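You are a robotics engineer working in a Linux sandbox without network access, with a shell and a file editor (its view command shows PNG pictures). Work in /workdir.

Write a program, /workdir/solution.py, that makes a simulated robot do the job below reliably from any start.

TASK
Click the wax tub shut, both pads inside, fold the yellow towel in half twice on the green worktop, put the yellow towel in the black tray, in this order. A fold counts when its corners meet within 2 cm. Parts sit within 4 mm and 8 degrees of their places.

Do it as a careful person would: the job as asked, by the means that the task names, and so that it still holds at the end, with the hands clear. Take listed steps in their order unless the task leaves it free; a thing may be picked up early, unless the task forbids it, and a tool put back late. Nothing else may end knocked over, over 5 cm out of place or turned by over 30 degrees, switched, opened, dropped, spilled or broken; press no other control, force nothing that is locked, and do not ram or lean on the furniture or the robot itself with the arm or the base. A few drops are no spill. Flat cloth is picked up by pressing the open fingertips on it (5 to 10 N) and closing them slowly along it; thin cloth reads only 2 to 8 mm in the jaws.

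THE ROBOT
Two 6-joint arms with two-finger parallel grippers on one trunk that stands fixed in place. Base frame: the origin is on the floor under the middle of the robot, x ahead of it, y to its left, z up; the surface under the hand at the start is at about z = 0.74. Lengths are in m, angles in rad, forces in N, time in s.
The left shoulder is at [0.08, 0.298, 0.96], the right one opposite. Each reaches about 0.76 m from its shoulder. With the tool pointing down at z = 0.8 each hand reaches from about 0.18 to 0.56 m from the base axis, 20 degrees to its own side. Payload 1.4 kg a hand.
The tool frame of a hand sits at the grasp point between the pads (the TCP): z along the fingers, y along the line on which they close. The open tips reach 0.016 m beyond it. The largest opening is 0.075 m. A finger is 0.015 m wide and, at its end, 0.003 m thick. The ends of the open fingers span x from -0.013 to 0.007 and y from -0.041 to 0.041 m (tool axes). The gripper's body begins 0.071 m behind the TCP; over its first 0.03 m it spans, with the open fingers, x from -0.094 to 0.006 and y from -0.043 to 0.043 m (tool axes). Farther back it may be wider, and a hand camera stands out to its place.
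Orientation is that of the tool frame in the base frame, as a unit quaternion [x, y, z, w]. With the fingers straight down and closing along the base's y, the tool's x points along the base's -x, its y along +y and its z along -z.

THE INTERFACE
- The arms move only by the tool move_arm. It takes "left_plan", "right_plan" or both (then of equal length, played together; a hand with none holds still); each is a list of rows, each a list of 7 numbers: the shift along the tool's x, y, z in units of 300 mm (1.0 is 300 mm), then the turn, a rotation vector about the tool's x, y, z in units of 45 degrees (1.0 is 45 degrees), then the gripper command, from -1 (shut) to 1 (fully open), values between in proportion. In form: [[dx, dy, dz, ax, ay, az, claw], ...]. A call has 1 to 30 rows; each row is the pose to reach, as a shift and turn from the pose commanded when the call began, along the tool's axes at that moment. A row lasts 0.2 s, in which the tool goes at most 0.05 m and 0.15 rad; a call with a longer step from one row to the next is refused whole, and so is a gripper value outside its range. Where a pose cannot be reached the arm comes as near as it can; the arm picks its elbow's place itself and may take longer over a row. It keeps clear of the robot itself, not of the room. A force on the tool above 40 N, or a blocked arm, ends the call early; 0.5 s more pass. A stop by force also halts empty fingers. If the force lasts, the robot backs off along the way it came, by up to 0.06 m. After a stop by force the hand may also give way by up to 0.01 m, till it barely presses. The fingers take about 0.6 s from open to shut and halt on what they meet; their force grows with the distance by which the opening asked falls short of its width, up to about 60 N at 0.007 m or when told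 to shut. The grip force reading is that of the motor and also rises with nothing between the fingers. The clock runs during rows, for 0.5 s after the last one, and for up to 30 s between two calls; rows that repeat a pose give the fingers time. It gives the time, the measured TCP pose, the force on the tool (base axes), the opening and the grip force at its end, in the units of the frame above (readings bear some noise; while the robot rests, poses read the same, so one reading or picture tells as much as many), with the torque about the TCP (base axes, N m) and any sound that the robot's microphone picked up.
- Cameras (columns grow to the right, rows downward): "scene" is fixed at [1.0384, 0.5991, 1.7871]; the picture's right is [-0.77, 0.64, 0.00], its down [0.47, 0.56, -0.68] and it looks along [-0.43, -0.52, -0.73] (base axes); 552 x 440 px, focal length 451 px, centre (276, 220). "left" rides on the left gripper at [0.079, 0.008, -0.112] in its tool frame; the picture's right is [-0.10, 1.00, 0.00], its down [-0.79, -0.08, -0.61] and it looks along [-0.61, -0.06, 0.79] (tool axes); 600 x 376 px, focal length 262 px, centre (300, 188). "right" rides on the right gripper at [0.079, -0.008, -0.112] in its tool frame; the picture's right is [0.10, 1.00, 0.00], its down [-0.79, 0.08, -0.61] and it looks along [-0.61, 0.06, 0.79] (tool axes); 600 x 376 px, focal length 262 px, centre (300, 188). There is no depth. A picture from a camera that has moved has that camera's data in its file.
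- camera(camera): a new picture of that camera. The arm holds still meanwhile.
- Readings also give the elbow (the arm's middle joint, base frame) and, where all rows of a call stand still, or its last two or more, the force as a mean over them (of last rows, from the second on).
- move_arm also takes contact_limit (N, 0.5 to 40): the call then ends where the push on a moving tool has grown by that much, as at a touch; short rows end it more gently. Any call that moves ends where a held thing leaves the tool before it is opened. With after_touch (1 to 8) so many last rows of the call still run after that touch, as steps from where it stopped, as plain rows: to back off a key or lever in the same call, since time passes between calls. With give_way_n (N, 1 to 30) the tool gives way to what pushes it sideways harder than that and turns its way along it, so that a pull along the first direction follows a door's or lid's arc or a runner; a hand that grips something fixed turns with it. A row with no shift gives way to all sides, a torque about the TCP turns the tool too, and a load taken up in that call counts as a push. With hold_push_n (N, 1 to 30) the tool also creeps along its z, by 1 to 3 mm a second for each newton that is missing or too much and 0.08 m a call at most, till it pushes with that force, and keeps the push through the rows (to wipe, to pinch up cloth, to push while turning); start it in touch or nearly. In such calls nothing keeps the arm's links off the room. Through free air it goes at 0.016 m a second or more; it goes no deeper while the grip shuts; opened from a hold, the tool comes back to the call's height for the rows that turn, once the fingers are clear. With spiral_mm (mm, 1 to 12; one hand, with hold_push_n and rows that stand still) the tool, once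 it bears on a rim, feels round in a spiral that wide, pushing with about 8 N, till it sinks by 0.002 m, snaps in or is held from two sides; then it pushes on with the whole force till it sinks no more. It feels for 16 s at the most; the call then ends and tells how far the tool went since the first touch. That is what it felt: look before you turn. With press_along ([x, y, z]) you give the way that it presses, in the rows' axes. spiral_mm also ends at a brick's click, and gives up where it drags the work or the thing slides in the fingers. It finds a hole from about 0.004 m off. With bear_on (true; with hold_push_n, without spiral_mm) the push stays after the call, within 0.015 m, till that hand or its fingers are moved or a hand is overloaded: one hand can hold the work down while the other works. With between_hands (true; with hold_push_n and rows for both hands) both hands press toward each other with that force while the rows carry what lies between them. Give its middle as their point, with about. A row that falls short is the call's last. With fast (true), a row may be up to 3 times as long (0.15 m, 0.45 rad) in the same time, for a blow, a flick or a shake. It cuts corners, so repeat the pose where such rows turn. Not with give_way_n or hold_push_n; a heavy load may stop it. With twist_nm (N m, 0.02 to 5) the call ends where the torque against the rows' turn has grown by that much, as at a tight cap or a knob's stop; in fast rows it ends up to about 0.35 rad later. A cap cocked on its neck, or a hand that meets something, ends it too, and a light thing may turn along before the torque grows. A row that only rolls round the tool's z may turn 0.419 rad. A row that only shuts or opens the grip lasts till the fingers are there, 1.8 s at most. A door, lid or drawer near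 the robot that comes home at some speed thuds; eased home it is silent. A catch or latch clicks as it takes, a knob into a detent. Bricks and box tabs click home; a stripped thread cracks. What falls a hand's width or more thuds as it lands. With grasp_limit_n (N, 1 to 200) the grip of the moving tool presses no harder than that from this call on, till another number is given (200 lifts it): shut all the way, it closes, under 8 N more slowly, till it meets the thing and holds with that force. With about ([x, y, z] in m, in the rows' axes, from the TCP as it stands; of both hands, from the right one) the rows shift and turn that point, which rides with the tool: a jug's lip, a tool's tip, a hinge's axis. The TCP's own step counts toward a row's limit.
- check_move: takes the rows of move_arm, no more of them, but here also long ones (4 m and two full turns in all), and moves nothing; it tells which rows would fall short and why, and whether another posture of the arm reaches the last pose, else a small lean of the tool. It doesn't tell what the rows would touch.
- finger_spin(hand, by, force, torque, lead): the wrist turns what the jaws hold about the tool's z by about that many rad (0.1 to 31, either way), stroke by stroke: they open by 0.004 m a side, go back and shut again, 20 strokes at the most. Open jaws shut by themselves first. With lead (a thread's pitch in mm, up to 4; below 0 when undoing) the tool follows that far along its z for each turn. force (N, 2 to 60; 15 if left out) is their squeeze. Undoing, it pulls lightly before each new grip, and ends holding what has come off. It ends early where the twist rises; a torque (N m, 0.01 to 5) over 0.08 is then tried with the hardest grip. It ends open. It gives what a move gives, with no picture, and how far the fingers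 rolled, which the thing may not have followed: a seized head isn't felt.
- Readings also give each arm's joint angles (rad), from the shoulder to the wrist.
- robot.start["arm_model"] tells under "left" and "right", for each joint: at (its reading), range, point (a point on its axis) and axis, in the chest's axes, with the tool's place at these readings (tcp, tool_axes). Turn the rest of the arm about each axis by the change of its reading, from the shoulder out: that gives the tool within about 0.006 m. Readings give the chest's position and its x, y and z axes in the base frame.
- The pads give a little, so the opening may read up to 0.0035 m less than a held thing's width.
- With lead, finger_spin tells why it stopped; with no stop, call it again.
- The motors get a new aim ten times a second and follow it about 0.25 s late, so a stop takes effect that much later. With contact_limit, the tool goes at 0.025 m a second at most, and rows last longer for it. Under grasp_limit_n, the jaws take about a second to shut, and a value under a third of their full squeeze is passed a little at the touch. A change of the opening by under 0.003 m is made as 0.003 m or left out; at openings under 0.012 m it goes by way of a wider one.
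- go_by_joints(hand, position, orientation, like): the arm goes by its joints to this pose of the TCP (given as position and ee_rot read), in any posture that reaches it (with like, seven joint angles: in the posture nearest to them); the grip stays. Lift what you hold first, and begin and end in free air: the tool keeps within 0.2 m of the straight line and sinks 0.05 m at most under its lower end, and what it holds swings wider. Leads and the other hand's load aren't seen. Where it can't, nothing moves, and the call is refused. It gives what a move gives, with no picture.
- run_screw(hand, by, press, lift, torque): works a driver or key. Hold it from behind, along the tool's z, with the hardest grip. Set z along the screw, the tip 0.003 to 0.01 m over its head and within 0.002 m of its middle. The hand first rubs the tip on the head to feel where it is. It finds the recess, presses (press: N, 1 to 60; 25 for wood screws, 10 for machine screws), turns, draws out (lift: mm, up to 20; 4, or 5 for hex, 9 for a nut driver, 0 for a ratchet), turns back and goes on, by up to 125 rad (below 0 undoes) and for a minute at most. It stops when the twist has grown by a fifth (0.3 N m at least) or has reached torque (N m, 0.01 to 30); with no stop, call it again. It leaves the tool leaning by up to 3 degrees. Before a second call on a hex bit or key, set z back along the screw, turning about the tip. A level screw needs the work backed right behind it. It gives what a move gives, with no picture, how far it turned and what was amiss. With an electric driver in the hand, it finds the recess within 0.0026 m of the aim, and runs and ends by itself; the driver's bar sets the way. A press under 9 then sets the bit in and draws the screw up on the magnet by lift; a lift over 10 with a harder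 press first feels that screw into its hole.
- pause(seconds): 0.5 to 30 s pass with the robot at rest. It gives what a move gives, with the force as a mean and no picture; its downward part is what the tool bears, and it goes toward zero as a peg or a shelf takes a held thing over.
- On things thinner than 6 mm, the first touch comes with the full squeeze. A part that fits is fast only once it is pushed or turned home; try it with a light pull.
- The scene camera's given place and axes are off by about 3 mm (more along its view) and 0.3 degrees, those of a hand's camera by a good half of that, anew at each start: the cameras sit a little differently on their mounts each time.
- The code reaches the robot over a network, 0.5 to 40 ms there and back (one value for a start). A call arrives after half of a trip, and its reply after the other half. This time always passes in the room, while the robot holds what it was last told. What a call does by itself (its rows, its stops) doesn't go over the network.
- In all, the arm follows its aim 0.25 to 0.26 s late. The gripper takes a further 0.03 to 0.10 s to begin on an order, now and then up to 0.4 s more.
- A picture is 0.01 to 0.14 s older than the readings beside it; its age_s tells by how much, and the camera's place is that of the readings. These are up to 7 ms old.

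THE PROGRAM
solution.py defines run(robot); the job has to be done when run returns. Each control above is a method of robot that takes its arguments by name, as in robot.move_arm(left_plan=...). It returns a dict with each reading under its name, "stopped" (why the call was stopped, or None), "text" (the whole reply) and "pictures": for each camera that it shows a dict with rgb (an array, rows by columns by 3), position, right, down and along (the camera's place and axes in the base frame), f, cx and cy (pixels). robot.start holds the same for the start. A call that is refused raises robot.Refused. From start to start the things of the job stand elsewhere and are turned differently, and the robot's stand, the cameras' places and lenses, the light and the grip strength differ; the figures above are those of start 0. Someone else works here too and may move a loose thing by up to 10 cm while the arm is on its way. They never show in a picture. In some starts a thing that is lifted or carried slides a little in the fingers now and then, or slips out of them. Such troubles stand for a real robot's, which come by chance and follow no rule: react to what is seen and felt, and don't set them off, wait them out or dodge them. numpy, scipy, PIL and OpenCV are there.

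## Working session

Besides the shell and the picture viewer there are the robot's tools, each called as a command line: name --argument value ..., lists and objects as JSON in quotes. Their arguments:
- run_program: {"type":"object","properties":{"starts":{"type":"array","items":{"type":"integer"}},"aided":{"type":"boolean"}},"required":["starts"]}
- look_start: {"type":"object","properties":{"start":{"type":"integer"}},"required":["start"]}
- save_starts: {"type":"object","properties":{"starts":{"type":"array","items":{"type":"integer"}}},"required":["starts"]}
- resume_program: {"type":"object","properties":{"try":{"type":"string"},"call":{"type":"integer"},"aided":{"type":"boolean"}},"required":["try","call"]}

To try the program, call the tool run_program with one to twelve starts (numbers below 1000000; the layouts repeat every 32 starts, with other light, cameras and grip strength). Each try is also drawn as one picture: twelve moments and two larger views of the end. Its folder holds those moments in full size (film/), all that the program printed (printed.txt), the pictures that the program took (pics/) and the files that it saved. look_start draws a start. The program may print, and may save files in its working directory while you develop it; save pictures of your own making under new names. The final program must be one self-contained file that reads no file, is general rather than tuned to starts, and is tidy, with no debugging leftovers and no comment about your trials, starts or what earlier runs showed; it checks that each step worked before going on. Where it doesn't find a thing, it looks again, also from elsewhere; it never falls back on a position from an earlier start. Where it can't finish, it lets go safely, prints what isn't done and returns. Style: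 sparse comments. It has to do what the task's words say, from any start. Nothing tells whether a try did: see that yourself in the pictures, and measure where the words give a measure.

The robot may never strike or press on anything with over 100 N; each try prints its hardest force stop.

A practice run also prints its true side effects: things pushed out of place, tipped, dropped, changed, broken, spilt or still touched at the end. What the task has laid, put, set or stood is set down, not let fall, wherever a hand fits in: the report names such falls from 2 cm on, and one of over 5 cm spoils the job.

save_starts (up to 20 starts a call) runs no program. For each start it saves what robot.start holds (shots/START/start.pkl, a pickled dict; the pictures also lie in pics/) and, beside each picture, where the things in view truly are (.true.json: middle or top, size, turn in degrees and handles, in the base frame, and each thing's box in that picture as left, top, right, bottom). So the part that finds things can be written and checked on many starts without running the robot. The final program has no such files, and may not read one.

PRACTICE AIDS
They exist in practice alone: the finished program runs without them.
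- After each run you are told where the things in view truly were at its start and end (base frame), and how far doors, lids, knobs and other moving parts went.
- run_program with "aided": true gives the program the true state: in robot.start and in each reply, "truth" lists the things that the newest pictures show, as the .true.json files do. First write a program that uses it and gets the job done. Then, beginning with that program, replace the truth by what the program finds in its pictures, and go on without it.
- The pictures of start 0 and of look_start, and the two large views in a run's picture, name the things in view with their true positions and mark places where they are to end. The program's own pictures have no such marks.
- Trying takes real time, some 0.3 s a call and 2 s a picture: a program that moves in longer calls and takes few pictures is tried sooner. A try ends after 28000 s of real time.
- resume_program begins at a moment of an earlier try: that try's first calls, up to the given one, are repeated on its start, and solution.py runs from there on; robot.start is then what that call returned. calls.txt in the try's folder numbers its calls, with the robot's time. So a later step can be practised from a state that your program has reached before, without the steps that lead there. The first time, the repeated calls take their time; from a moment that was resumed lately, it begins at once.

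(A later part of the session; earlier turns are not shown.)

View /workdir/dev/v.png

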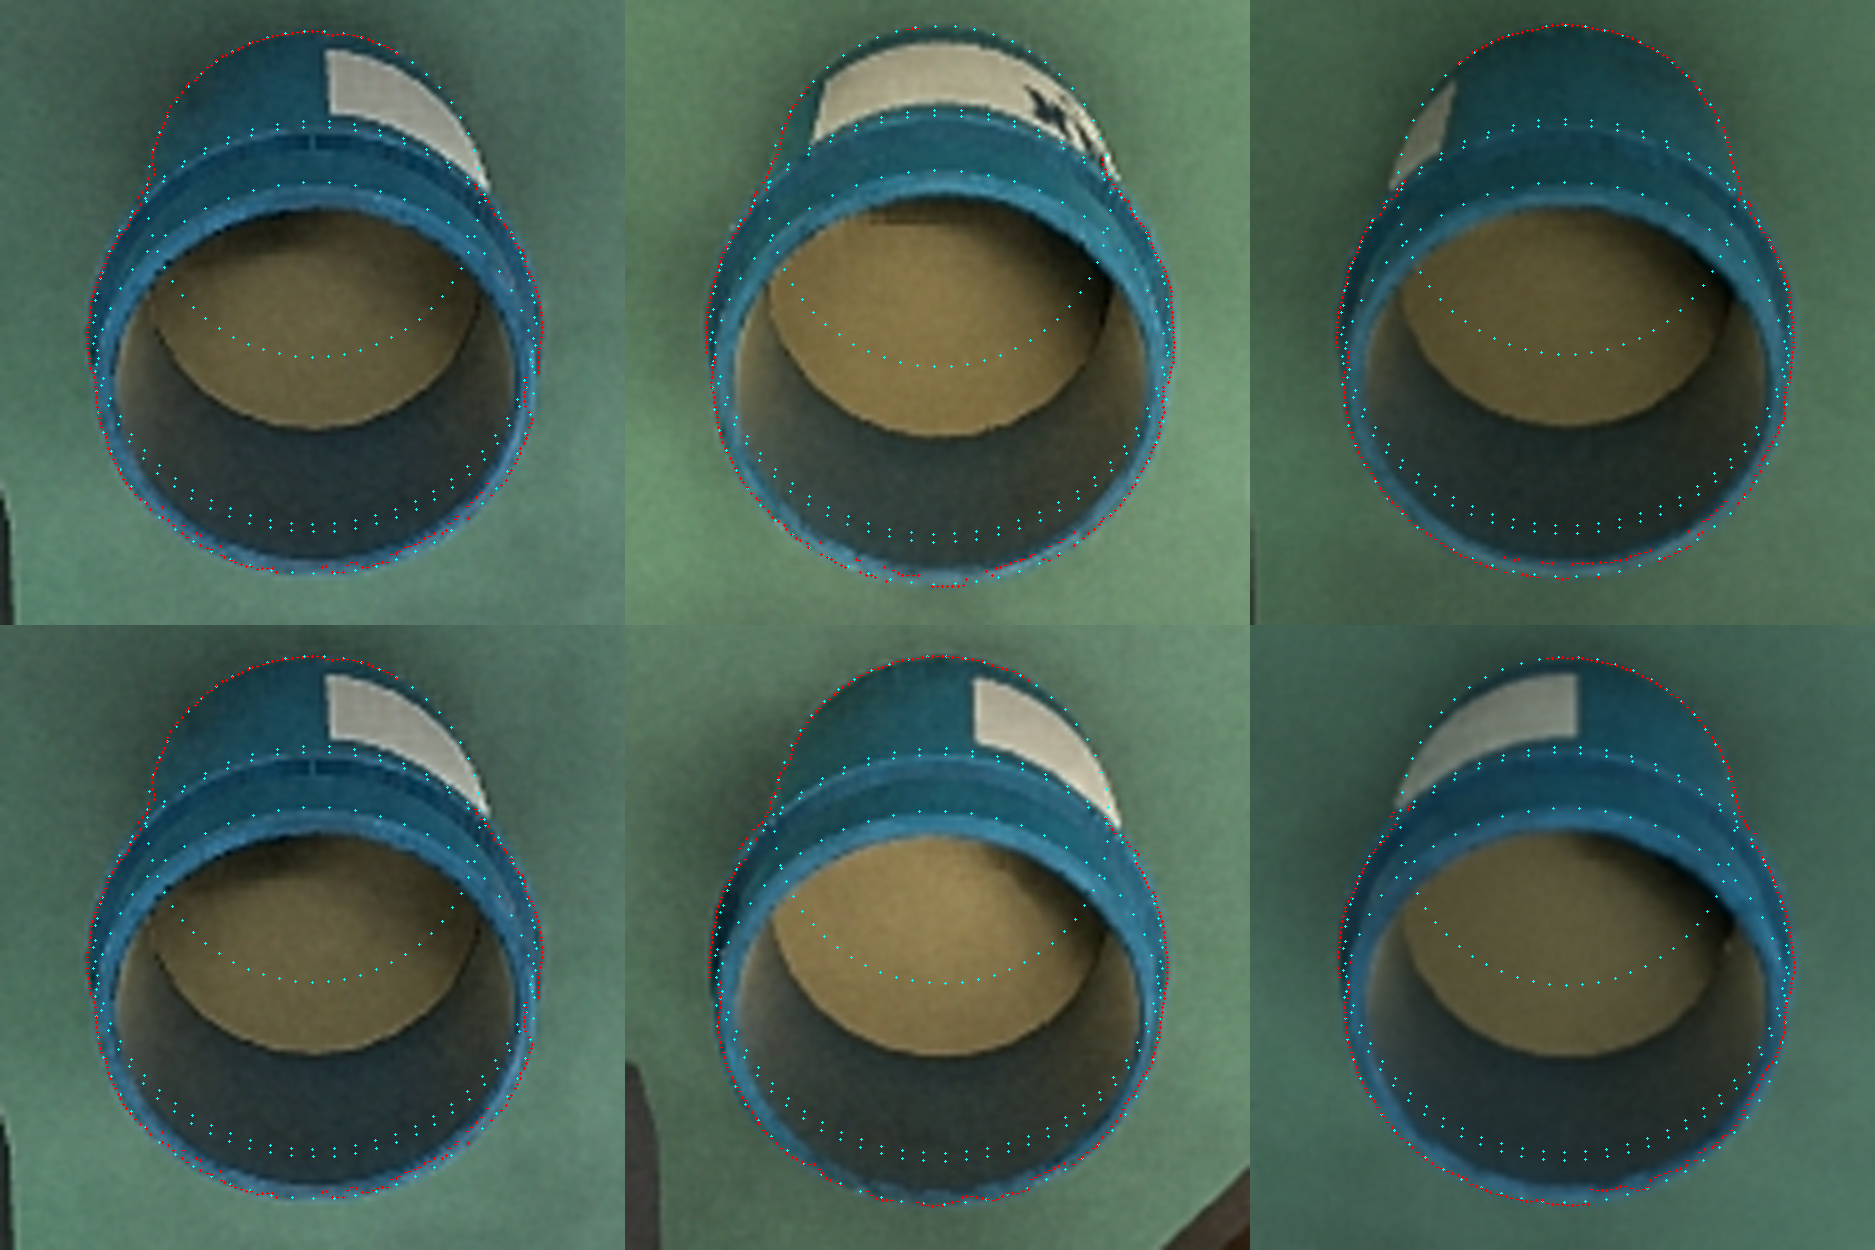

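```bash
cd /workdir && ls -la . src dev && cat mk.sh && cat src/a_core.py
```

```text
.:
total 68
drwxr-xr-x  9 agent agent  4096 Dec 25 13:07 .
drwxr-xr-x 22 root  root   4096 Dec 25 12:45 ..
drwxr-xr-x  2 agent agent  4096 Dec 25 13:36 __pycache__
drwxr-xr-x  2 agent agent  4096 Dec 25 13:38 dev
-rwxr-xr-x  1 agent agent   128 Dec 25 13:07 mk.sh
drwxr-xr-x  2 agent agent  4096 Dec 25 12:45 pics
drwxr-xr-x 19 agent agent  4096 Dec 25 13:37 runs
drwxr-xr-x 34 agent agent  4096 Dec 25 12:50 shots
-rw-r--r--  1 agent agent 28335 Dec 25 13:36 solution.py
drwxr-xr-x  2 agent agent  4096 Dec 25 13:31 src
drwxr-xr-x  3 agent agent  4096 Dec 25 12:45 start0

dev:
total 15148
drwxr-xr-x 2 agent agent    4096 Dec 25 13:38 .
drwxr-xr-x 9 agent agent    4096 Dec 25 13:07 ..
-rw-r--r-- 1 agent agent     689 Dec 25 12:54 a1.py
-rw-r--r-- 1 agent agent    1088 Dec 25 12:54 a2.py
-rw-r--r-- 1 agent agent     615 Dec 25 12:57 a3.py
-rw-r--r-- 1 agent agent    1454 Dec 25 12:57 a4.py
-rw-r--r-- 1 agent agent    1498 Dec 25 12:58 a5.py
-rw-r--r-- 1 agent agent    3316 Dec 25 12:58 a6.py
-rw-r--r-- 1 agent agent  444512 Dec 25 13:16 a7.pkl
-rw-r--r-- 1 agent agent    3717 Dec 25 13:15 a7.py
-rw-r--r-- 1 agent agent    1129 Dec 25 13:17 a8.py
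-rw-r--r-- 1 agent agent    1045 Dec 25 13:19 a9.py
-rw-r--r-- 1 agent agent    3998 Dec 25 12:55 base0.py
-rw-r--r-- 1 agent agent    1112 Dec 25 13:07 c0.py
-rw-r--r-- 1 agent agent    2333 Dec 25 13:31 dbg.py
-rw-r--r-- 1 agent agent    1550 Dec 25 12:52 e1.py
-rw-r--r-- 1 agent agent    1145 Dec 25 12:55 e2.py
-rw-r--r-- 1 agent agent    1405 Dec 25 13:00 e3.py
-rw-r--r-- 1 agent agent    2192 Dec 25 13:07 e4.py
-rw-r--r-- 1 agent agent     990 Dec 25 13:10 e5.py
-rw-r--r-- 1 agent agent     779 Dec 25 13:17 e6.py
-rw-r--r-- 1 agent agent    1296 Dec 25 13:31 e7.py
-rw-r--r-- 1 agent agent    1193 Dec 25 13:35 e8.py
-rw-r--r-- 1 agent agent     982 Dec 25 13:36 e9.py
-rw-r--r-- 1 agent agent    1707 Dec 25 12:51 kin.py
-rw-r--r-- 1 agent agent    1515 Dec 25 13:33 lib.py
-rw-r--r-- 1 agent agent   10171 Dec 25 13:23 old_core.py
-rw-r--r-- 1 agent agent    9076 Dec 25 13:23 old_vision.py
-rw-r--r-- 1 agent agent     823 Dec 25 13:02 sheet.py
-rw-r--r-- 1 agent agent 5401990 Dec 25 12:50 sheet0.png
-rw-r--r-- 1 agent agent 5253432 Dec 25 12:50 sheet1.png
-rw-r--r-- 1 agent agent     707 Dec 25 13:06 t1.py
-rw-r--r-- 1 agent agent     833 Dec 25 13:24 t2.py
-rw-r--r-- 1 agent agent     827 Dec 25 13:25 t3.py
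-rw-r--r-- 1 agent agent    1647 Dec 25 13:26 t4.py
-rw-r--r-- 1 agent agent    1112 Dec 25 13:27 t5.py
-rw-r--r-- 1 agent agent     992 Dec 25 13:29 t6.py
-rw-r--r-- 1 agent agent     518 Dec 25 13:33 t7.py
-rw-r--r-- 1 agent agent    1656 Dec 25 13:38 t8.py
-rw-r--r-- 1 agent agent 1981353 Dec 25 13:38 v.png
-rw-r--r-- 1 agent agent 2253405 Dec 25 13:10 v2.png
-rw-r--r-- 1 agent agent    4003 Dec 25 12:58 vis0.py

src:
total 52
drwxr-xr-x 2 agent agent  4096 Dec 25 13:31 .
drwxr-xr-x 9 agent agent  4096 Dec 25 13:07 ..
-rw-r--r-- 1 agent agent 10769 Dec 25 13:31 a_core.py
-rw-r--r-- 1 agent agent 14306 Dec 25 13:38 b_vision.py
-rw-r--r-- 1 agent agent  9121 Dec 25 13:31 c_tub.py
-rw-r--r-- 1 agent agent  1059 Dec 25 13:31 e_survey.py
#!/bin/sh
cd /workdir; cat src/a_core.py src/b_vision.py dev/dbg.py "$@" > solution.py; python3 -m py_compile solution.py; date
"""Put two wax pads in their tub, click its lid shut, fold the towel twice and lay it in the tray."""
import cv2
import numpy as np
from scipy.optimize import least_squares
from scipy.spatial.transform import Rotation

TABLE = 0.74
CLOTH = TABLE + 0.004
UP = np.array([0.0, 0.0, 1.0])
OPEN = 0.075
TIP = np.array([0.002, 0.0, 0.016])
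JOINTS = [0, 1, 3, 4, 5, 6]
# Per joint: the lag that friction causes, the play in the gears (rad) and the stiffness (N m / rad).
LAG = np.array([0.006, 0.022, 0.015, 0.011, 0.007, 0.009])
PLAY = np.array([0.0033, 0.0017, 0.0004, 0.0008, 0.0016, 0.0019])
STIFF = np.array([80.0, 80.0, 80.0, 40.0, 10.0, 10.0])
CARRY = TABLE + 0.105
RIM = 0.064
GRIP_HEIGHT = {"pad": 0.008, "lid": 0.004}
SQUEEZE = {"pad": 20, "lid": 40}
# Round things as cylinders: radius, bottom, top.
SHAPES = {
    "pad": [(0.023, 0.0, 0.016)],
    "lid": [(0.030, 0.0, 0.015)],
    "tub": [(0.027, 0.0, 0.064), (0.029, 0.049, 0.051)],
}


class Trouble(Exception):
    pass


def rot(v):
    return Rotation.from_rotvec(v).as_matrix()


def rotvec(R):
    return Rotation.from_matrix(R).as_rotvec()


def norm(v):
    return float(np.linalg.norm(v))


def unit(v):
    return np.asarray(v, float) / max(norm(v), 1e-9)


def at(p, z):
    return np.array([p[0], p[1], z], float)


def heading(v):
    return float(np.arctan2(v[1], v[0]))


def way(angle):
    return np.array([np.cos(angle), np.sin(angle), 0.0])


def facing(yaw, tilt=0.0, toward=None):
    """Fingers down, the camera looking along yaw; the fingers lean by tilt toward a heading."""
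    lean = np.cross(way(yaw if toward is None else toward), UP)
    return rot(lean * tilt) @ rot(UP * yaw) @ np.diag([-1.0, 1.0, -1.0])


class Arm:
    """Kinematics of one arm; offsets and shift take the motors' readings to the hand's true pose."""

    def __init__(self, name, start):
        model = start["arm_model"][name]
        chest = np.array(start["chest position"])
        self.name = name
        self.side = 1 if name == "left" else -1
        self.zero = np.array(model["at"])[JOINTS]
        self.low, self.high = np.array(model["range"])[JOINTS].T
        self.low[2] = 0.38
        self.points = np.array(model["point"])[JOINTS] + chest
        self.axes = np.array([unit(model["axis"][j]) for j in JOINTS])
        self.tcp = np.array(model["tcp"]) + chest
        self.frame = Rotation.from_matrix(np.array(model["tool_axes"]).T).as_matrix()
        self.base = at(self.points[0], 0)
        self.offsets, self.shift = np.zeros(6), np.zeros(3)
        self.opening = OPEN
        self.q = self.zero
        self.update(start)
        self.sent = self.motor

    def update(self, reply):
        q = np.array(reply[self.name + "_joint angles"])[JOINTS]
        p, _, J = self.chain(q)
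        self.motor = q + np.linalg.pinv(J[:3]) @ (reply[self.name + "_position"] - p)
        self.q = np.clip(self.q, self.motor - PLAY, self.motor + PLAY)
        self.width = reply[self.name + "_grip_width"]
        self.force = np.array(reply.get(self.name + "_mean force", reply[self.name + "_contact_force"]))

    @property
    def p(self):
        return self.fk(self.q)[0]

    @property
    def R(self):
        return self.fk(self.q)[1]

    def chain(self, q):
        """The TCP's pose as the robot reckons it, and its Jacobian."""
        R, t = np.eye(3), np.zeros(3)
        points, axes = np.zeros((6, 3)), np.zeros((6, 3))
        for i, turn in enumerate(rot(self.axes * (q - self.zero)[:, None])):
            points[i], axes[i] = R @ self.points[i] + t, R @ self.axes[i]
            t = t + R @ (self.points[i] - turn @ self.points[i])
            R = R @ turn
        p = R @ self.tcp + t
        return p, R @ self.frame, np.vstack([np.cross(axes, p - points).T, axes.T])

    def fk(self, q):
        """The true pose of the point between the fingertips, and its Jacobian."""
        p, R, J = self.chain(q + self.offsets)
        J[:3] += np.cross(J[3:].T, R @ TIP).T
        return p + R @ TIP + self.shift, R, J

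    def ik(self, p, R, q):
        weight = np.array([1, 1, 1, 0.3, 0.3, 0.3])
        for _ in range(40):
            now_p, now_R, J = self.fk(q)
            error = np.r_[p - now_p, rotvec(R @ now_R.T)] * weight
            if norm(error) < 2e-5:
                break
            J = J * weight[:, None]
            step = J.T @ np.linalg.solve(J @ J.T + 2e-5 * np.eye(6), error)
            q = np.clip(q + step * min(1, 0.3 / max(np.abs(step).max(), 1e-9)), self.low, self.high)
        return q, norm(error)

    def reaches(self, p, R, margin=0.08):
        q, error = self.ik(p, R, np.array([-self.bearing(p), 0.7, 1.4, 0.8, 1.57, 0.0]))
        return error < 3e-4 and bool(np.all(q > self.low + margin) and np.all(q < self.high - margin))

    def lag(self, q):
        """How far each joint trails its command; the shoulder's friction grows with its load."""
        lag = LAG + PLAY
        lag[1] += 0.045 * (norm(self.chain(q)[0][:2] - self.base[:2]) - 0.4)
        return lag

    def bearing(self, p):
        return heading(np.asarray(p)[:2] - self.base[:2])


class Rig:
    """Moves the soft arms; commands lead each joint by its friction lag."""

    def __init__(self, robot):
        self.robot = robot
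        self.left, self.right = Arm("left", robot.start), Arm("right", robot.start)
        self.arms = (self.left, self.right)
        self.scene_fix = np.zeros(6)
        self.reply = robot.start
        self.heard = ""

    def take(self, reply):
        self.reply = reply
        self.heard += reply["text"].lower()
        for arm in self.arms:
            arm.update(reply)

    def play(self, plans, **options):
        """plans: for each arm, rows of (joint angles, opening). Returns why it stopped early, if it did."""
        rows = {arm: [(arm.sent, arm.opening)] for arm in plans}
        for i in range(len(next(iter(plans.values())))):
            now = {arm: np.clip(plan[i][0], arm.low + 0.01, arm.high - 0.01) for arm, plan in plans.items()}
            ends = [(arm.chain(rows[arm][-1][0]), arm.chain(q)) for arm, q in now.items()]
            parts = 1 + int(max(max(norm(a[0] - b[0]) / 0.045, norm(rotvec(a[1].T @ b[1])) / 0.14) for a, b in ends))
            for arm, q in now.items():
                rows[arm] += [(part, plans[arm][i][1]) for part in np.linspace(rows[arm][-1][0], q, parts + 1)[1:]]
        for first in range(1, len(next(iter(rows.values()))), 30):
            call = {}
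            for arm in rows:
                p0, R0, _ = arm.chain(arm.sent)
                call[arm.name + "_plan"] = []
                for q, opening in rows[arm][first:first + 30]:
                    p, R, _ = arm.chain(q)
                    row = np.r_[R0.T @ (p - p0) / 0.3, rotvec(R0.T @ R) / (np.pi / 4), np.clip(2 * opening / OPEN - 1, -1, 1)]
                    call[arm.name + "_plan"].append(row.tolist())
            self.take(self.robot.move_arm(**call, **options))
            stop = self.reply["stopped"] or ("out of reach" if "out of reach" in self.reply["text"] else None)
            for arm in rows:
                arm.sent, arm.opening = rows[arm][first:first + 30][-1]
            if stop:
                for arm in rows:
                    arm.sent, arm.opening = arm.motor, rows[arm][first][1]
                return stop
        return None

    def move(self, paths, step=0.03, hold=1, opening=None, **options):
        """paths: for each arm, the same number of (fingertip position, orientation) waypoints."""
        poses = {arm: [] for arm in paths}
        last = {arm: (arm.p, arm.R) for arm in paths}
        for i in range(len(next(iter(paths.values())))):
            turns = {arm: rotvec(last[arm][1].T @ paths[arm][i][1]) for arm in paths}
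            parts = 1 + int(max(max(norm(paths[a][i][0] - last[a][0]) / step, norm(turns[a]) / min(0.13, 6 * step))
                                for a in paths))
            for arm in paths:
                p0, R0 = last[arm]
                for t in np.arange(1, parts + 1) / parts:
                    poses[arm].append((p0 + (paths[arm][i][0] - p0) * t, R0 @ rot(turns[arm] * t)))
                last[arm] = paths[arm][i]
        plans = {}
        for arm in paths:
            q, reached, lead, plan = arm.q, arm.q, np.zeros(6), []
            for p, R in poses[arm]:
                q = arm.ik(p, R, q)[0]
                moved = np.abs(q - reached) > 0.003
                lead = np.where(moved, np.sign(q - reached), lead)
                reached = np.where(moved, q, reached)
                plan.append((q + lead * arm.lag(q), arm.opening if opening is None else opening))
            plans[arm] = plan + plan[-1:] * hold
        return self.play(plans, **options)

    def settle(self, goals, across=0.001, height=0.0015, tries=5):
        """Creeps up on fingertip positions; the wrist, whose steps are finer, does the last bit."""
        push = {arm: np.full(6, 0.8) for arm in goals}
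        before = {}
        for _ in range(tries):
            plans = {}
            for arm, goal in goals.items():
                p, _, J = arm.fk(arm.q)
                error, step = goal - p, np.zeros(6)
                if abs(error[2]) > height or norm(error[:2]) > 0.005:
                    step = np.linalg.solve(J.T @ J + 1e-5 * np.eye(6), J[:3].T @ error)
                elif norm(error[:2]) > across:
                    step[3:5] = np.linalg.lstsq(J[:2, 3:5], error[:2], rcond=None)[0]
                else:
                    continue
                step[np.abs(step) < 0.002] = 0
                if arm in before:
                    was_q, was = before[arm]
                    push[arm] += 0.2 * ((step * was > 0) & (np.abs(arm.q - was_q) < 0.7 * np.abs(was)))
                    push[arm] -= 0.15 * (step * was < 0)
                before[arm] = (arm.q, step)
                aim = np.where(step == 0, arm.motor, arm.q + step + push[arm] * arm.lag(arm.q) * np.sign(step))
                plans[arm] = [(0.3 * arm.motor + 0.7 * aim, arm.opening), (aim, arm.opening)]
            if not plans or self.play(plans):
                break

    def bearing_on(self, arm, force):
        """Joint commands that make the fingertips push with this force where they stand."""
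        give = arm.fk(arm.q)[2][:3].T @ force / STIFF
        return arm.motor + give + np.clip(give, -LAG, LAG)

    def grip(self, arms, opening, rows=3, **options):
        return self.play({arm: [(arm.motor, w) for w in np.linspace(arm.opening, opening, rows + 1)[1:]] + [(arm.motor, opening)]
                          for arm in arms}, **options)

    def look(self, arm=None):
        picture = self.robot.camera(camera=arm.name if arm else "scene")["pictures"]
        return View(picture[arm.name if arm else "scene"], arm, self.scene_fix)
```

```bash
cd /workdir && cat src/b_vision.py src/e_survey.py
```

```text
def chroma(rgb):
    f = np.log(np.maximum(rgb, 0) + 8.0)
    return np.stack([f[..., 0] - f[..., 1], f[..., 2] - f[..., 1], f[..., 1]], -1)


def is_colour(kind, tone):
    """tone: log red/green, log blue/green and log brightness, each less that of the worktop."""
    r, b, light = tone[..., 0], tone[..., 1], tone[..., 2]
    if kind == "green":
        return (np.abs(r) < 0.16) & (np.abs(b) < 0.14)
    if kind == "pad":
        return (r > 0.64) & (b < 0.05)
    if kind == "towel":
        return (r > 0.22) & (r < 0.64) & (b < -0.15) & (light > -0.7)
    if kind == "lid":
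        return (r > 0.14) & (r < 0.5) & (b > 0.02) & (b < 0.35) & (light > -0.65)
    if kind == "white":
        return is_colour("lid", tone) & (light > 0.15)
    if kind == "tub":
        return (b - r > 0.42) & (b > 0.15)
    return (r > 0.1) & (r < 0.6) & (b > 0.03) & (light < -0.65)


class View:
    """One picture, with its camera's corrected pose."""

    def __init__(self, picture, arm=None, scene_fix=np.zeros(6)):
        self.rgb = picture["rgb"].astype(np.float32)
        self.f, self.centre = picture["f"], np.array([picture["cx"], picture["cy"]]) - 0.5
        self.arm = arm
        p = np.array(picture["position"], float)
        R = Rotation.from_matrix(np.c_[picture["right"], picture["down"], picture["along"]]).as_matrix()
        if arm:
            hand_p, hand_R, _ = arm.chain(arm.motor)
            self.q, p, R = arm.q, hand_R.T @ (p - hand_p) - TIP, hand_R.T @ R
        self.mount = (p, R)
        self.aim(scene_fix)
        tone = chroma(cv2.GaussianBlur(self.rgb, (0, 0), 0.8))
        greenish = tone[(tone[..., 0] < -0.08) & (tone[..., 1] < -0.05) & (tone[..., 2] > 3.9)]
        self.green = np.median(greenish, 0) if len(greenish) > 300 else np.array([-0.3, -0.2, 4.8])
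        self.tone = tone - self.green

    def aim(self, scene_fix):
        p, R = self.mount
        if self.arm:
            hand_p, hand_R, _ = self.arm.fk(self.q)
            self.p, self.R = hand_p + hand_R @ p, hand_R @ R
        else:
            self.p, self.R = p + scene_fix[:3], rot(scene_fix[3:]) @ R

    def pixel(self, points):
        d = (np.asarray(points) - self.p) @ self.R
        return self.centre + self.f * d[..., :2] / np.maximum(d[..., 2:], 1e-3)

    def ray(self, pixels):
        d = (np.asarray(pixels, float) - self.centre) / self.f
        return np.concatenate([d, np.ones_like(d[..., :1])], -1) @ self.R.T

    def place(self, pixels, z):
        d = self.ray(pixels)
        return self.p + d * (z - self.p[2]) / np.minimum(d[..., 2:], -1e-3)

    def mask(self, kind):
        return is_colour(kind, self.tone).astype(np.uint8)

    def towel_mask(self):
        """Yellow patches within the arms' range; wood is redder and darker."""
        mask = cv2.morphologyEx(self.mask("towel"), cv2.MORPH_OPEN, np.ones((3, 3), np.uint8))
        count, labels, stats, middles = cv2.connectedComponentsWithStats(mask)
        keep = np.zeros(count, np.uint8)
        for i in range(1, count):
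            if stats[i, cv2.CC_STAT_AREA] > 200:
                x, y, _ = self.place(middles[i], TABLE)
                r, b, light = np.median(self.tone[labels == i], 0)
                keep[i] = 0.1 < x < 0.8 and abs(y) < 0.65 and b < -0.27 and light > -0.25 and r < 0.58
        return keep[labels]

    def edges(self, pixels, normals, reach, accept):
        """The strongest colour step along each normal whose two sides pass accept(inner, outer)."""
        t = np.arange(-reach - 3, reach + 3.01, 0.5)
        side = np.c_[-normals[:, 1], normals[:, 0]]
        profile = 0
        for k in (-1, 0, 1):
            uv = (pixels[:, None] + t[None, :, None] * normals[:, None] + k * side[:, None]).astype(np.float32)
            profile = profile + cv2.remap(self.rgb, uv[..., 0], uv[..., 1], cv2.INTER_LINEAR,
                                          borderMode=cv2.BORDER_REPLICATE) / 3
        m = np.arange(6, len(t) - 6)
        inner = (profile[:, m - 3] + profile[:, m - 4] + profile[:, m - 5]) / 3
        outer = (profile[:, m + 3] + profile[:, m + 4] + profile[:, m + 5]) / 3
        size = np.linalg.norm(outer - inner, axis=2) + 1e-6
        change = (outer - inner) / size[..., None]
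        strength = ((profile[:, m + 1] - profile[:, m - 1]) * change).sum(2)
        strength *= accept(chroma(inner) - self.green, chroma(outer) - self.green)
        i, k = np.arange(len(pixels)), strength.argmax(1)
        around = profile[i[:, None], m[k][:, None] + np.arange(-4, 5)] - inner[i, k][:, None]
        share = np.clip((around * change[i, k][:, None]).sum(2) / size[i, k][:, None], 0, 1)
        found = pixels + (t[m[k]] + 0.5 * (4.5 - share.sum(1)))[:, None] * normals
        inside = np.all((found > 3) & (found < np.array(self.rgb.shape[1::-1]) - 4), axis=1)
        return found, (strength[i, k] > 2) & inside

    def border(self, mask, accept, reach=2):
        """Sub-pixel points on a mask's outline, and their outward normals."""
        lines = [c[:, 0] for c in cv2.findContours(mask, cv2.RETR_EXTERNAL, cv2.CHAIN_APPROX_NONE)[0]]
        if not lines:
            return np.zeros((0, 2)), np.zeros((0, 2))
        along = np.vstack([np.roll(c, -3, 0) - np.roll(c, 3, 0) for c in lines]).astype(float)
        normals = np.c_[-along[:, 1], along[:, 0]] / np.maximum(np.linalg.norm(along, axis=1), 1e-6)[:, None]
        found, good = self.edges(np.vstack(lines).astype(float), normals, reach, accept)
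        return found[good], normals[good]

    def towel_border(self, z=CLOTH):
        """Places where the towel meets the worktop, and their outward normals."""
        found, normals = self.border(self.towel_mask(), lambda a, b: is_colour("towel", a) & is_colour("green", b))
        places = self.place(found, z)
        out = np.cross(self.place(found + np.c_[-normals[:, 1], normals[:, 0]], z) - places, UP)
        out *= np.sign((out * (self.place(found + normals, z) - places)).sum(1))[:, None]
        return places, out / np.maximum(np.linalg.norm(out, axis=1), 1e-9)[:, None]


def fit_line(points, normal, scale):
    """Robust line n . p = d through points, starting from a normal."""
    d = np.median(points @ normal)
    for width in (4, 3, 2, 1, 1):
        weight = 1 / (1 + ((points @ normal - d) / (scale * width)) ** 2) ** 2
        middle = np.average(points, 0, weight)
        spread = ((points - middle) * weight[:, None]).T @ (points - middle)
        best = np.linalg.eigh(spread[:2, :2])[1][:, 0]
        normal = at(best * np.sign(best @ normal[:2]), 0)
        d = middle @ normal
    return normal, d


def find_corner(border, guess, normals, span=0.07, slack=0.025):
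    """The corner near guess whose two edges face along normals; also the edges' true normals."""
    places, out = border
    for _ in range(2):
        lines = []
        for n, other in (normals, normals[::-1]):
            offset = places - guess
            near = (out @ n > 0.85) & (np.abs(offset @ n) < slack) & (offset @ other < slack) & (offset @ other > -span)
            if near.sum() < 6 or np.ptp(places[near] @ other) < 0.012:
                return None
            lines.append(fit_line(places[near], n, 0.001))
        normals = [line[0] for line in lines]
        if abs(normals[0] @ normals[1]) > 0.5:
            return None
        guess = at(np.linalg.solve(np.array(normals)[:, :2], [line[1] for line in lines]), places[0, 2])
        slack = 0.008
    return guess, normals


def towel_corners(view, z=CLOTH):
    """Near left, near right, far right and far left corner."""
    border = view.towel_border(z)
    places = border[0]
    places = places[(places[:, 0] > 0.1) & (places[:, 0] < 1.0) & (np.abs(places[:, 1]) < 0.7)]
    if len(places) < 60:
        return None
    middle, size, angle = cv2.minAreaRect((places[:, :2] * 1000).astype(np.float32))
    box = np.c_[cv2.boxPoints((middle, size, angle)) / 1000, np.full(4, z)]
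    yaw = (np.radians(angle) + np.pi / 4) % (np.pi / 2) - np.pi / 4
    ahead, left = way(yaw), way(yaw + np.pi / 2)
    corners = []
    for a, b in ((-ahead, left), (-ahead, -left), (ahead, -left), (ahead, left)):
        guess = box[np.argmax(box @ (a + b))]
        found = find_corner(border, guess, [a, b], span=0.12)
        corners.append(found[0] if found else guess)
    return np.array(corners)



def gaps(kind, foot, frame, origin, rays):
    """By how much each ray misses a round thing; zero on its silhouette."""
    o, d = (origin - foot) @ frame, rays @ frame
    slope = d[..., :2] / np.minimum(d[..., 2:], -1e-3)
    nearest = o[2] - (slope @ o[:2]) / np.maximum((slope ** 2).sum(-1), 1e-9)
    return np.min([np.linalg.norm(o[:2] + slope * (np.clip(nearest, low, high) - o[2])[..., None], axis=-1) - radius
                   for radius, low, high in SHAPES[kind]], axis=0)


def silhouette(view, kind, foot, frame=np.eye(3)):
    mask = np.zeros(view.rgb.shape[:2], np.uint8)
    ring = np.array([way(a) for a in np.linspace(0, 2 * np.pi, 48)])
    for radius, low, high in SHAPES[kind]:
        points = foot + np.vstack([ring * radius + UP * low, ring * radius + UP * high]) @ frame.T
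        if np.all((points - view.p) @ view.R[:, 2] > 0.03):
            cv2.fillConvexPoly(mask, cv2.convexHull((view.pixel(points) * 16).astype(np.int32)), 1, shift=4)
    return mask


def fit_round(view, kind, foot, frame=np.eye(3), height=1e-4, reach=8, close=False):
    """Fits a round thing's foot, whose height may be off by so much. Returns it and the share of its outline seen."""
    def accept(inner, outer):
        ground = is_colour("green", outer) | is_colour("towel", outer)
        if kind == "tub" and not close:
            return ground & ~is_colour("green", inner) & ~is_colour("towel", inner) & ~is_colour("pad", inner)
        if kind != "tub" and close:
            ground = ~is_colour(kind, outer) & ~is_colour("dark", outer)
        return ground & is_colour(kind, inner)

    guess, share = foot, 0.0
    for reach in (reach, reach // 2, 2):
        mask = silhouette(view, kind, foot, frame)
        rays = view.ray(view.border(mask, accept, reach)[0])
        if len(rays) < 12:
            return foot, 0.0
        pixel = norm(foot - view.p) / view.f

        def misfit(x):
            return np.r_[gaps(kind, x, frame, view.p, rays) / pixel, (x - guess) @ frame[:, 2] / height]

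        fit = least_squares(misfit, foot, loss=robust(len(rays), reach / 4), x_scale=1e-3)
        foot = fit.x
        share = (np.abs(fit.fun[:-1]) < 1.2).sum() / (3.2 * np.sqrt(mask.sum()))
    return foot, share


def robust(count, scale):
    """Cauchy loss on the first count residuals, squares on the rest."""
    def loss(z):
        k = np.where(np.arange(len(z)) < count, 1 / scale ** 2, 1e-9)
        return np.array([np.log1p(k * z) / k, 1 / (1 + k * z), -k / (1 + k * z) ** 2])
    return loss


def find_round(view, kind):
    """The feet of all such things that stand in plain view, the clearest first."""
    mask = cv2.morphologyEx(view.mask("white" if kind == "lid" else kind), cv2.MORPH_OPEN, np.ones((2, 2), np.uint8))
    if kind == "tub":
        mask = cv2.morphologyEx(mask, cv2.MORPH_CLOSE, np.ones((5, 5), np.uint8))
    stats, middles = cv2.connectedComponentsWithStats(mask)[2:]
    found = []
    for i in 1 + np.flatnonzero(stats[1:, cv2.CC_STAT_AREA] > 15):
        foot = at(view.place(middles[i], TABLE + 0.6 * SHAPES[kind][0][2]), TABLE)
        if not (0.1 < foot[0] < 1.0 and abs(foot[1]) < 0.75):
            continue
        area = silhouette(view, kind, foot).sum()
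        if (0.06 if kind == "tub" else 0.25) * area < stats[i, cv2.CC_STAT_AREA] < 2.3 * area:
            foot, share = fit_round(view, kind, foot, reach=int(np.clip(0.35 * np.sqrt(area), 4, 24)))
            found.append((share, foot))
    feet = []
    for share, foot in sorted(found, key=lambda item: -item[0]):
        if share > 0.35 and all(norm(foot - other) > 0.035 for other in feet):
            feet.append(foot)
    return feet


def calibrate(rig, views, corners):
    """Fits the arms' joint offsets and the scene camera's pose so that all views agree on where things lie."""
    spread = np.array([0.007, 0.007, 0.009, 0.06, 0.03, 0.03, 0.0025, 0.0025, 0.0025])
    marks = [("corner", corner) for corner in corners]
    marks += [(kind, foot) for kind in SHAPES for foot in find_round(views[0], kind)]
    prior = np.r_[spread, spread, [0.004] * 3, [0.006] * 3, np.full(2 * len(marks), 0.1)]
    upright = np.array([0.0, 0.25, 1.6, 1.3, 1.57, 0.0])

    def apply(x):
        for arm, part in zip(rig.arms, (x[:9], x[9:18])):
            arm.offsets = part[:6]
            arm.shift = part[6:] + arm.chain(upright)[0] - arm.chain(upright + part[:6])[0]
        rig.scene_fix = x[18:24]
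        for view in views:
            view.aim(rig.scene_fix)
        return np.array([place for _, place in marks]) + np.c_[x[24:].reshape(-1, 2), np.zeros(len(marks))]

    def misfit(x):
        places = apply(x)
        return np.concatenate([(view.pixel(places[i]) - pixel) * weight for view, i, pixel, weight in seen] + [x / prior])

    x = np.zeros(len(prior))
    for slack in (0.06, 0.02, 0.012):
        places, seen = apply(x), []
        ahead, left = unit(places[3] - places[0]), unit(places[0] - places[1])
        for view in views:
            border = view.towel_border()
            for i, normals in enumerate(([-ahead, left], [-ahead, -left], [ahead, -left], [ahead, left])):
                found = find_corner(border, places[i], normals, 0.06 + slack, slack)
                if found:
                    blur = np.hypot(0.5, 0.002 * view.f / norm(found[0] - view.p))
                    seen.append((view, i, view.pixel(found[0]), 1 / blur))
            for kind in SHAPES if slack < 0.05 else ():
                for foot in find_round(view, kind):
                    seen += [(view, i, view.pixel(foot), 1.5) for i in range(4, len(marks))
                             if marks[i][0] == kind and norm(foot - places[i]) < slack]
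        x = least_squares(misfit, x, loss=robust(2 * len(seen), slack * 150), x_scale=prior, max_nfev=15).x
    errors = np.linalg.norm(misfit(x)[:2 * len(seen)].reshape(-1, 2), axis=1)
    return [sum(view.arm is arm and error < 2.5 for (view, *_), error in zip(seen, errors)) for arm in rig.arms], apply(x)


def survey(rig):
    """Views the worktop from several poses of each hand and calibrates the arms. Returns the round things."""
    pictures = rig.robot.start["pictures"]
    scene = View(pictures["scene"])
    corners = towel_corners(scene)
    views = [scene] + [View(pictures[arm.name], arm) for arm in rig.arms]
    for ahead, aside, z, turn in ((0.02, 0.0, 0.97, 0.4), (0.1, 0.03, 0.9, 1.4), (0.0, 0.03, 0.87, -0.1)):
        goals = {}
        for arm, corner in zip(rig.arms, corners):
            p, R = at(corner + [ahead, arm.side * aside, 0], z), facing(-arm.side * turn)
            p[0] = max(p[0], 0.28)
            while not arm.reaches(p, R) and p[0] > 0.28:
                p = p + 0.02 * unit(at(arm.base - p, 0))
            goals[arm] = [(p, R)]
        rig.move(goals, step=0.04, hold=2, opening=0.0)
        views += [rig.look(arm) for arm in rig.arms]
    counts, places = calibrate(rig, views, corners)
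    debug('calibrated', counts, [np.degrees(a.offsets).round(1) for a in rig.arms], mm(places[:4, :2]).tolist())
    return views
```

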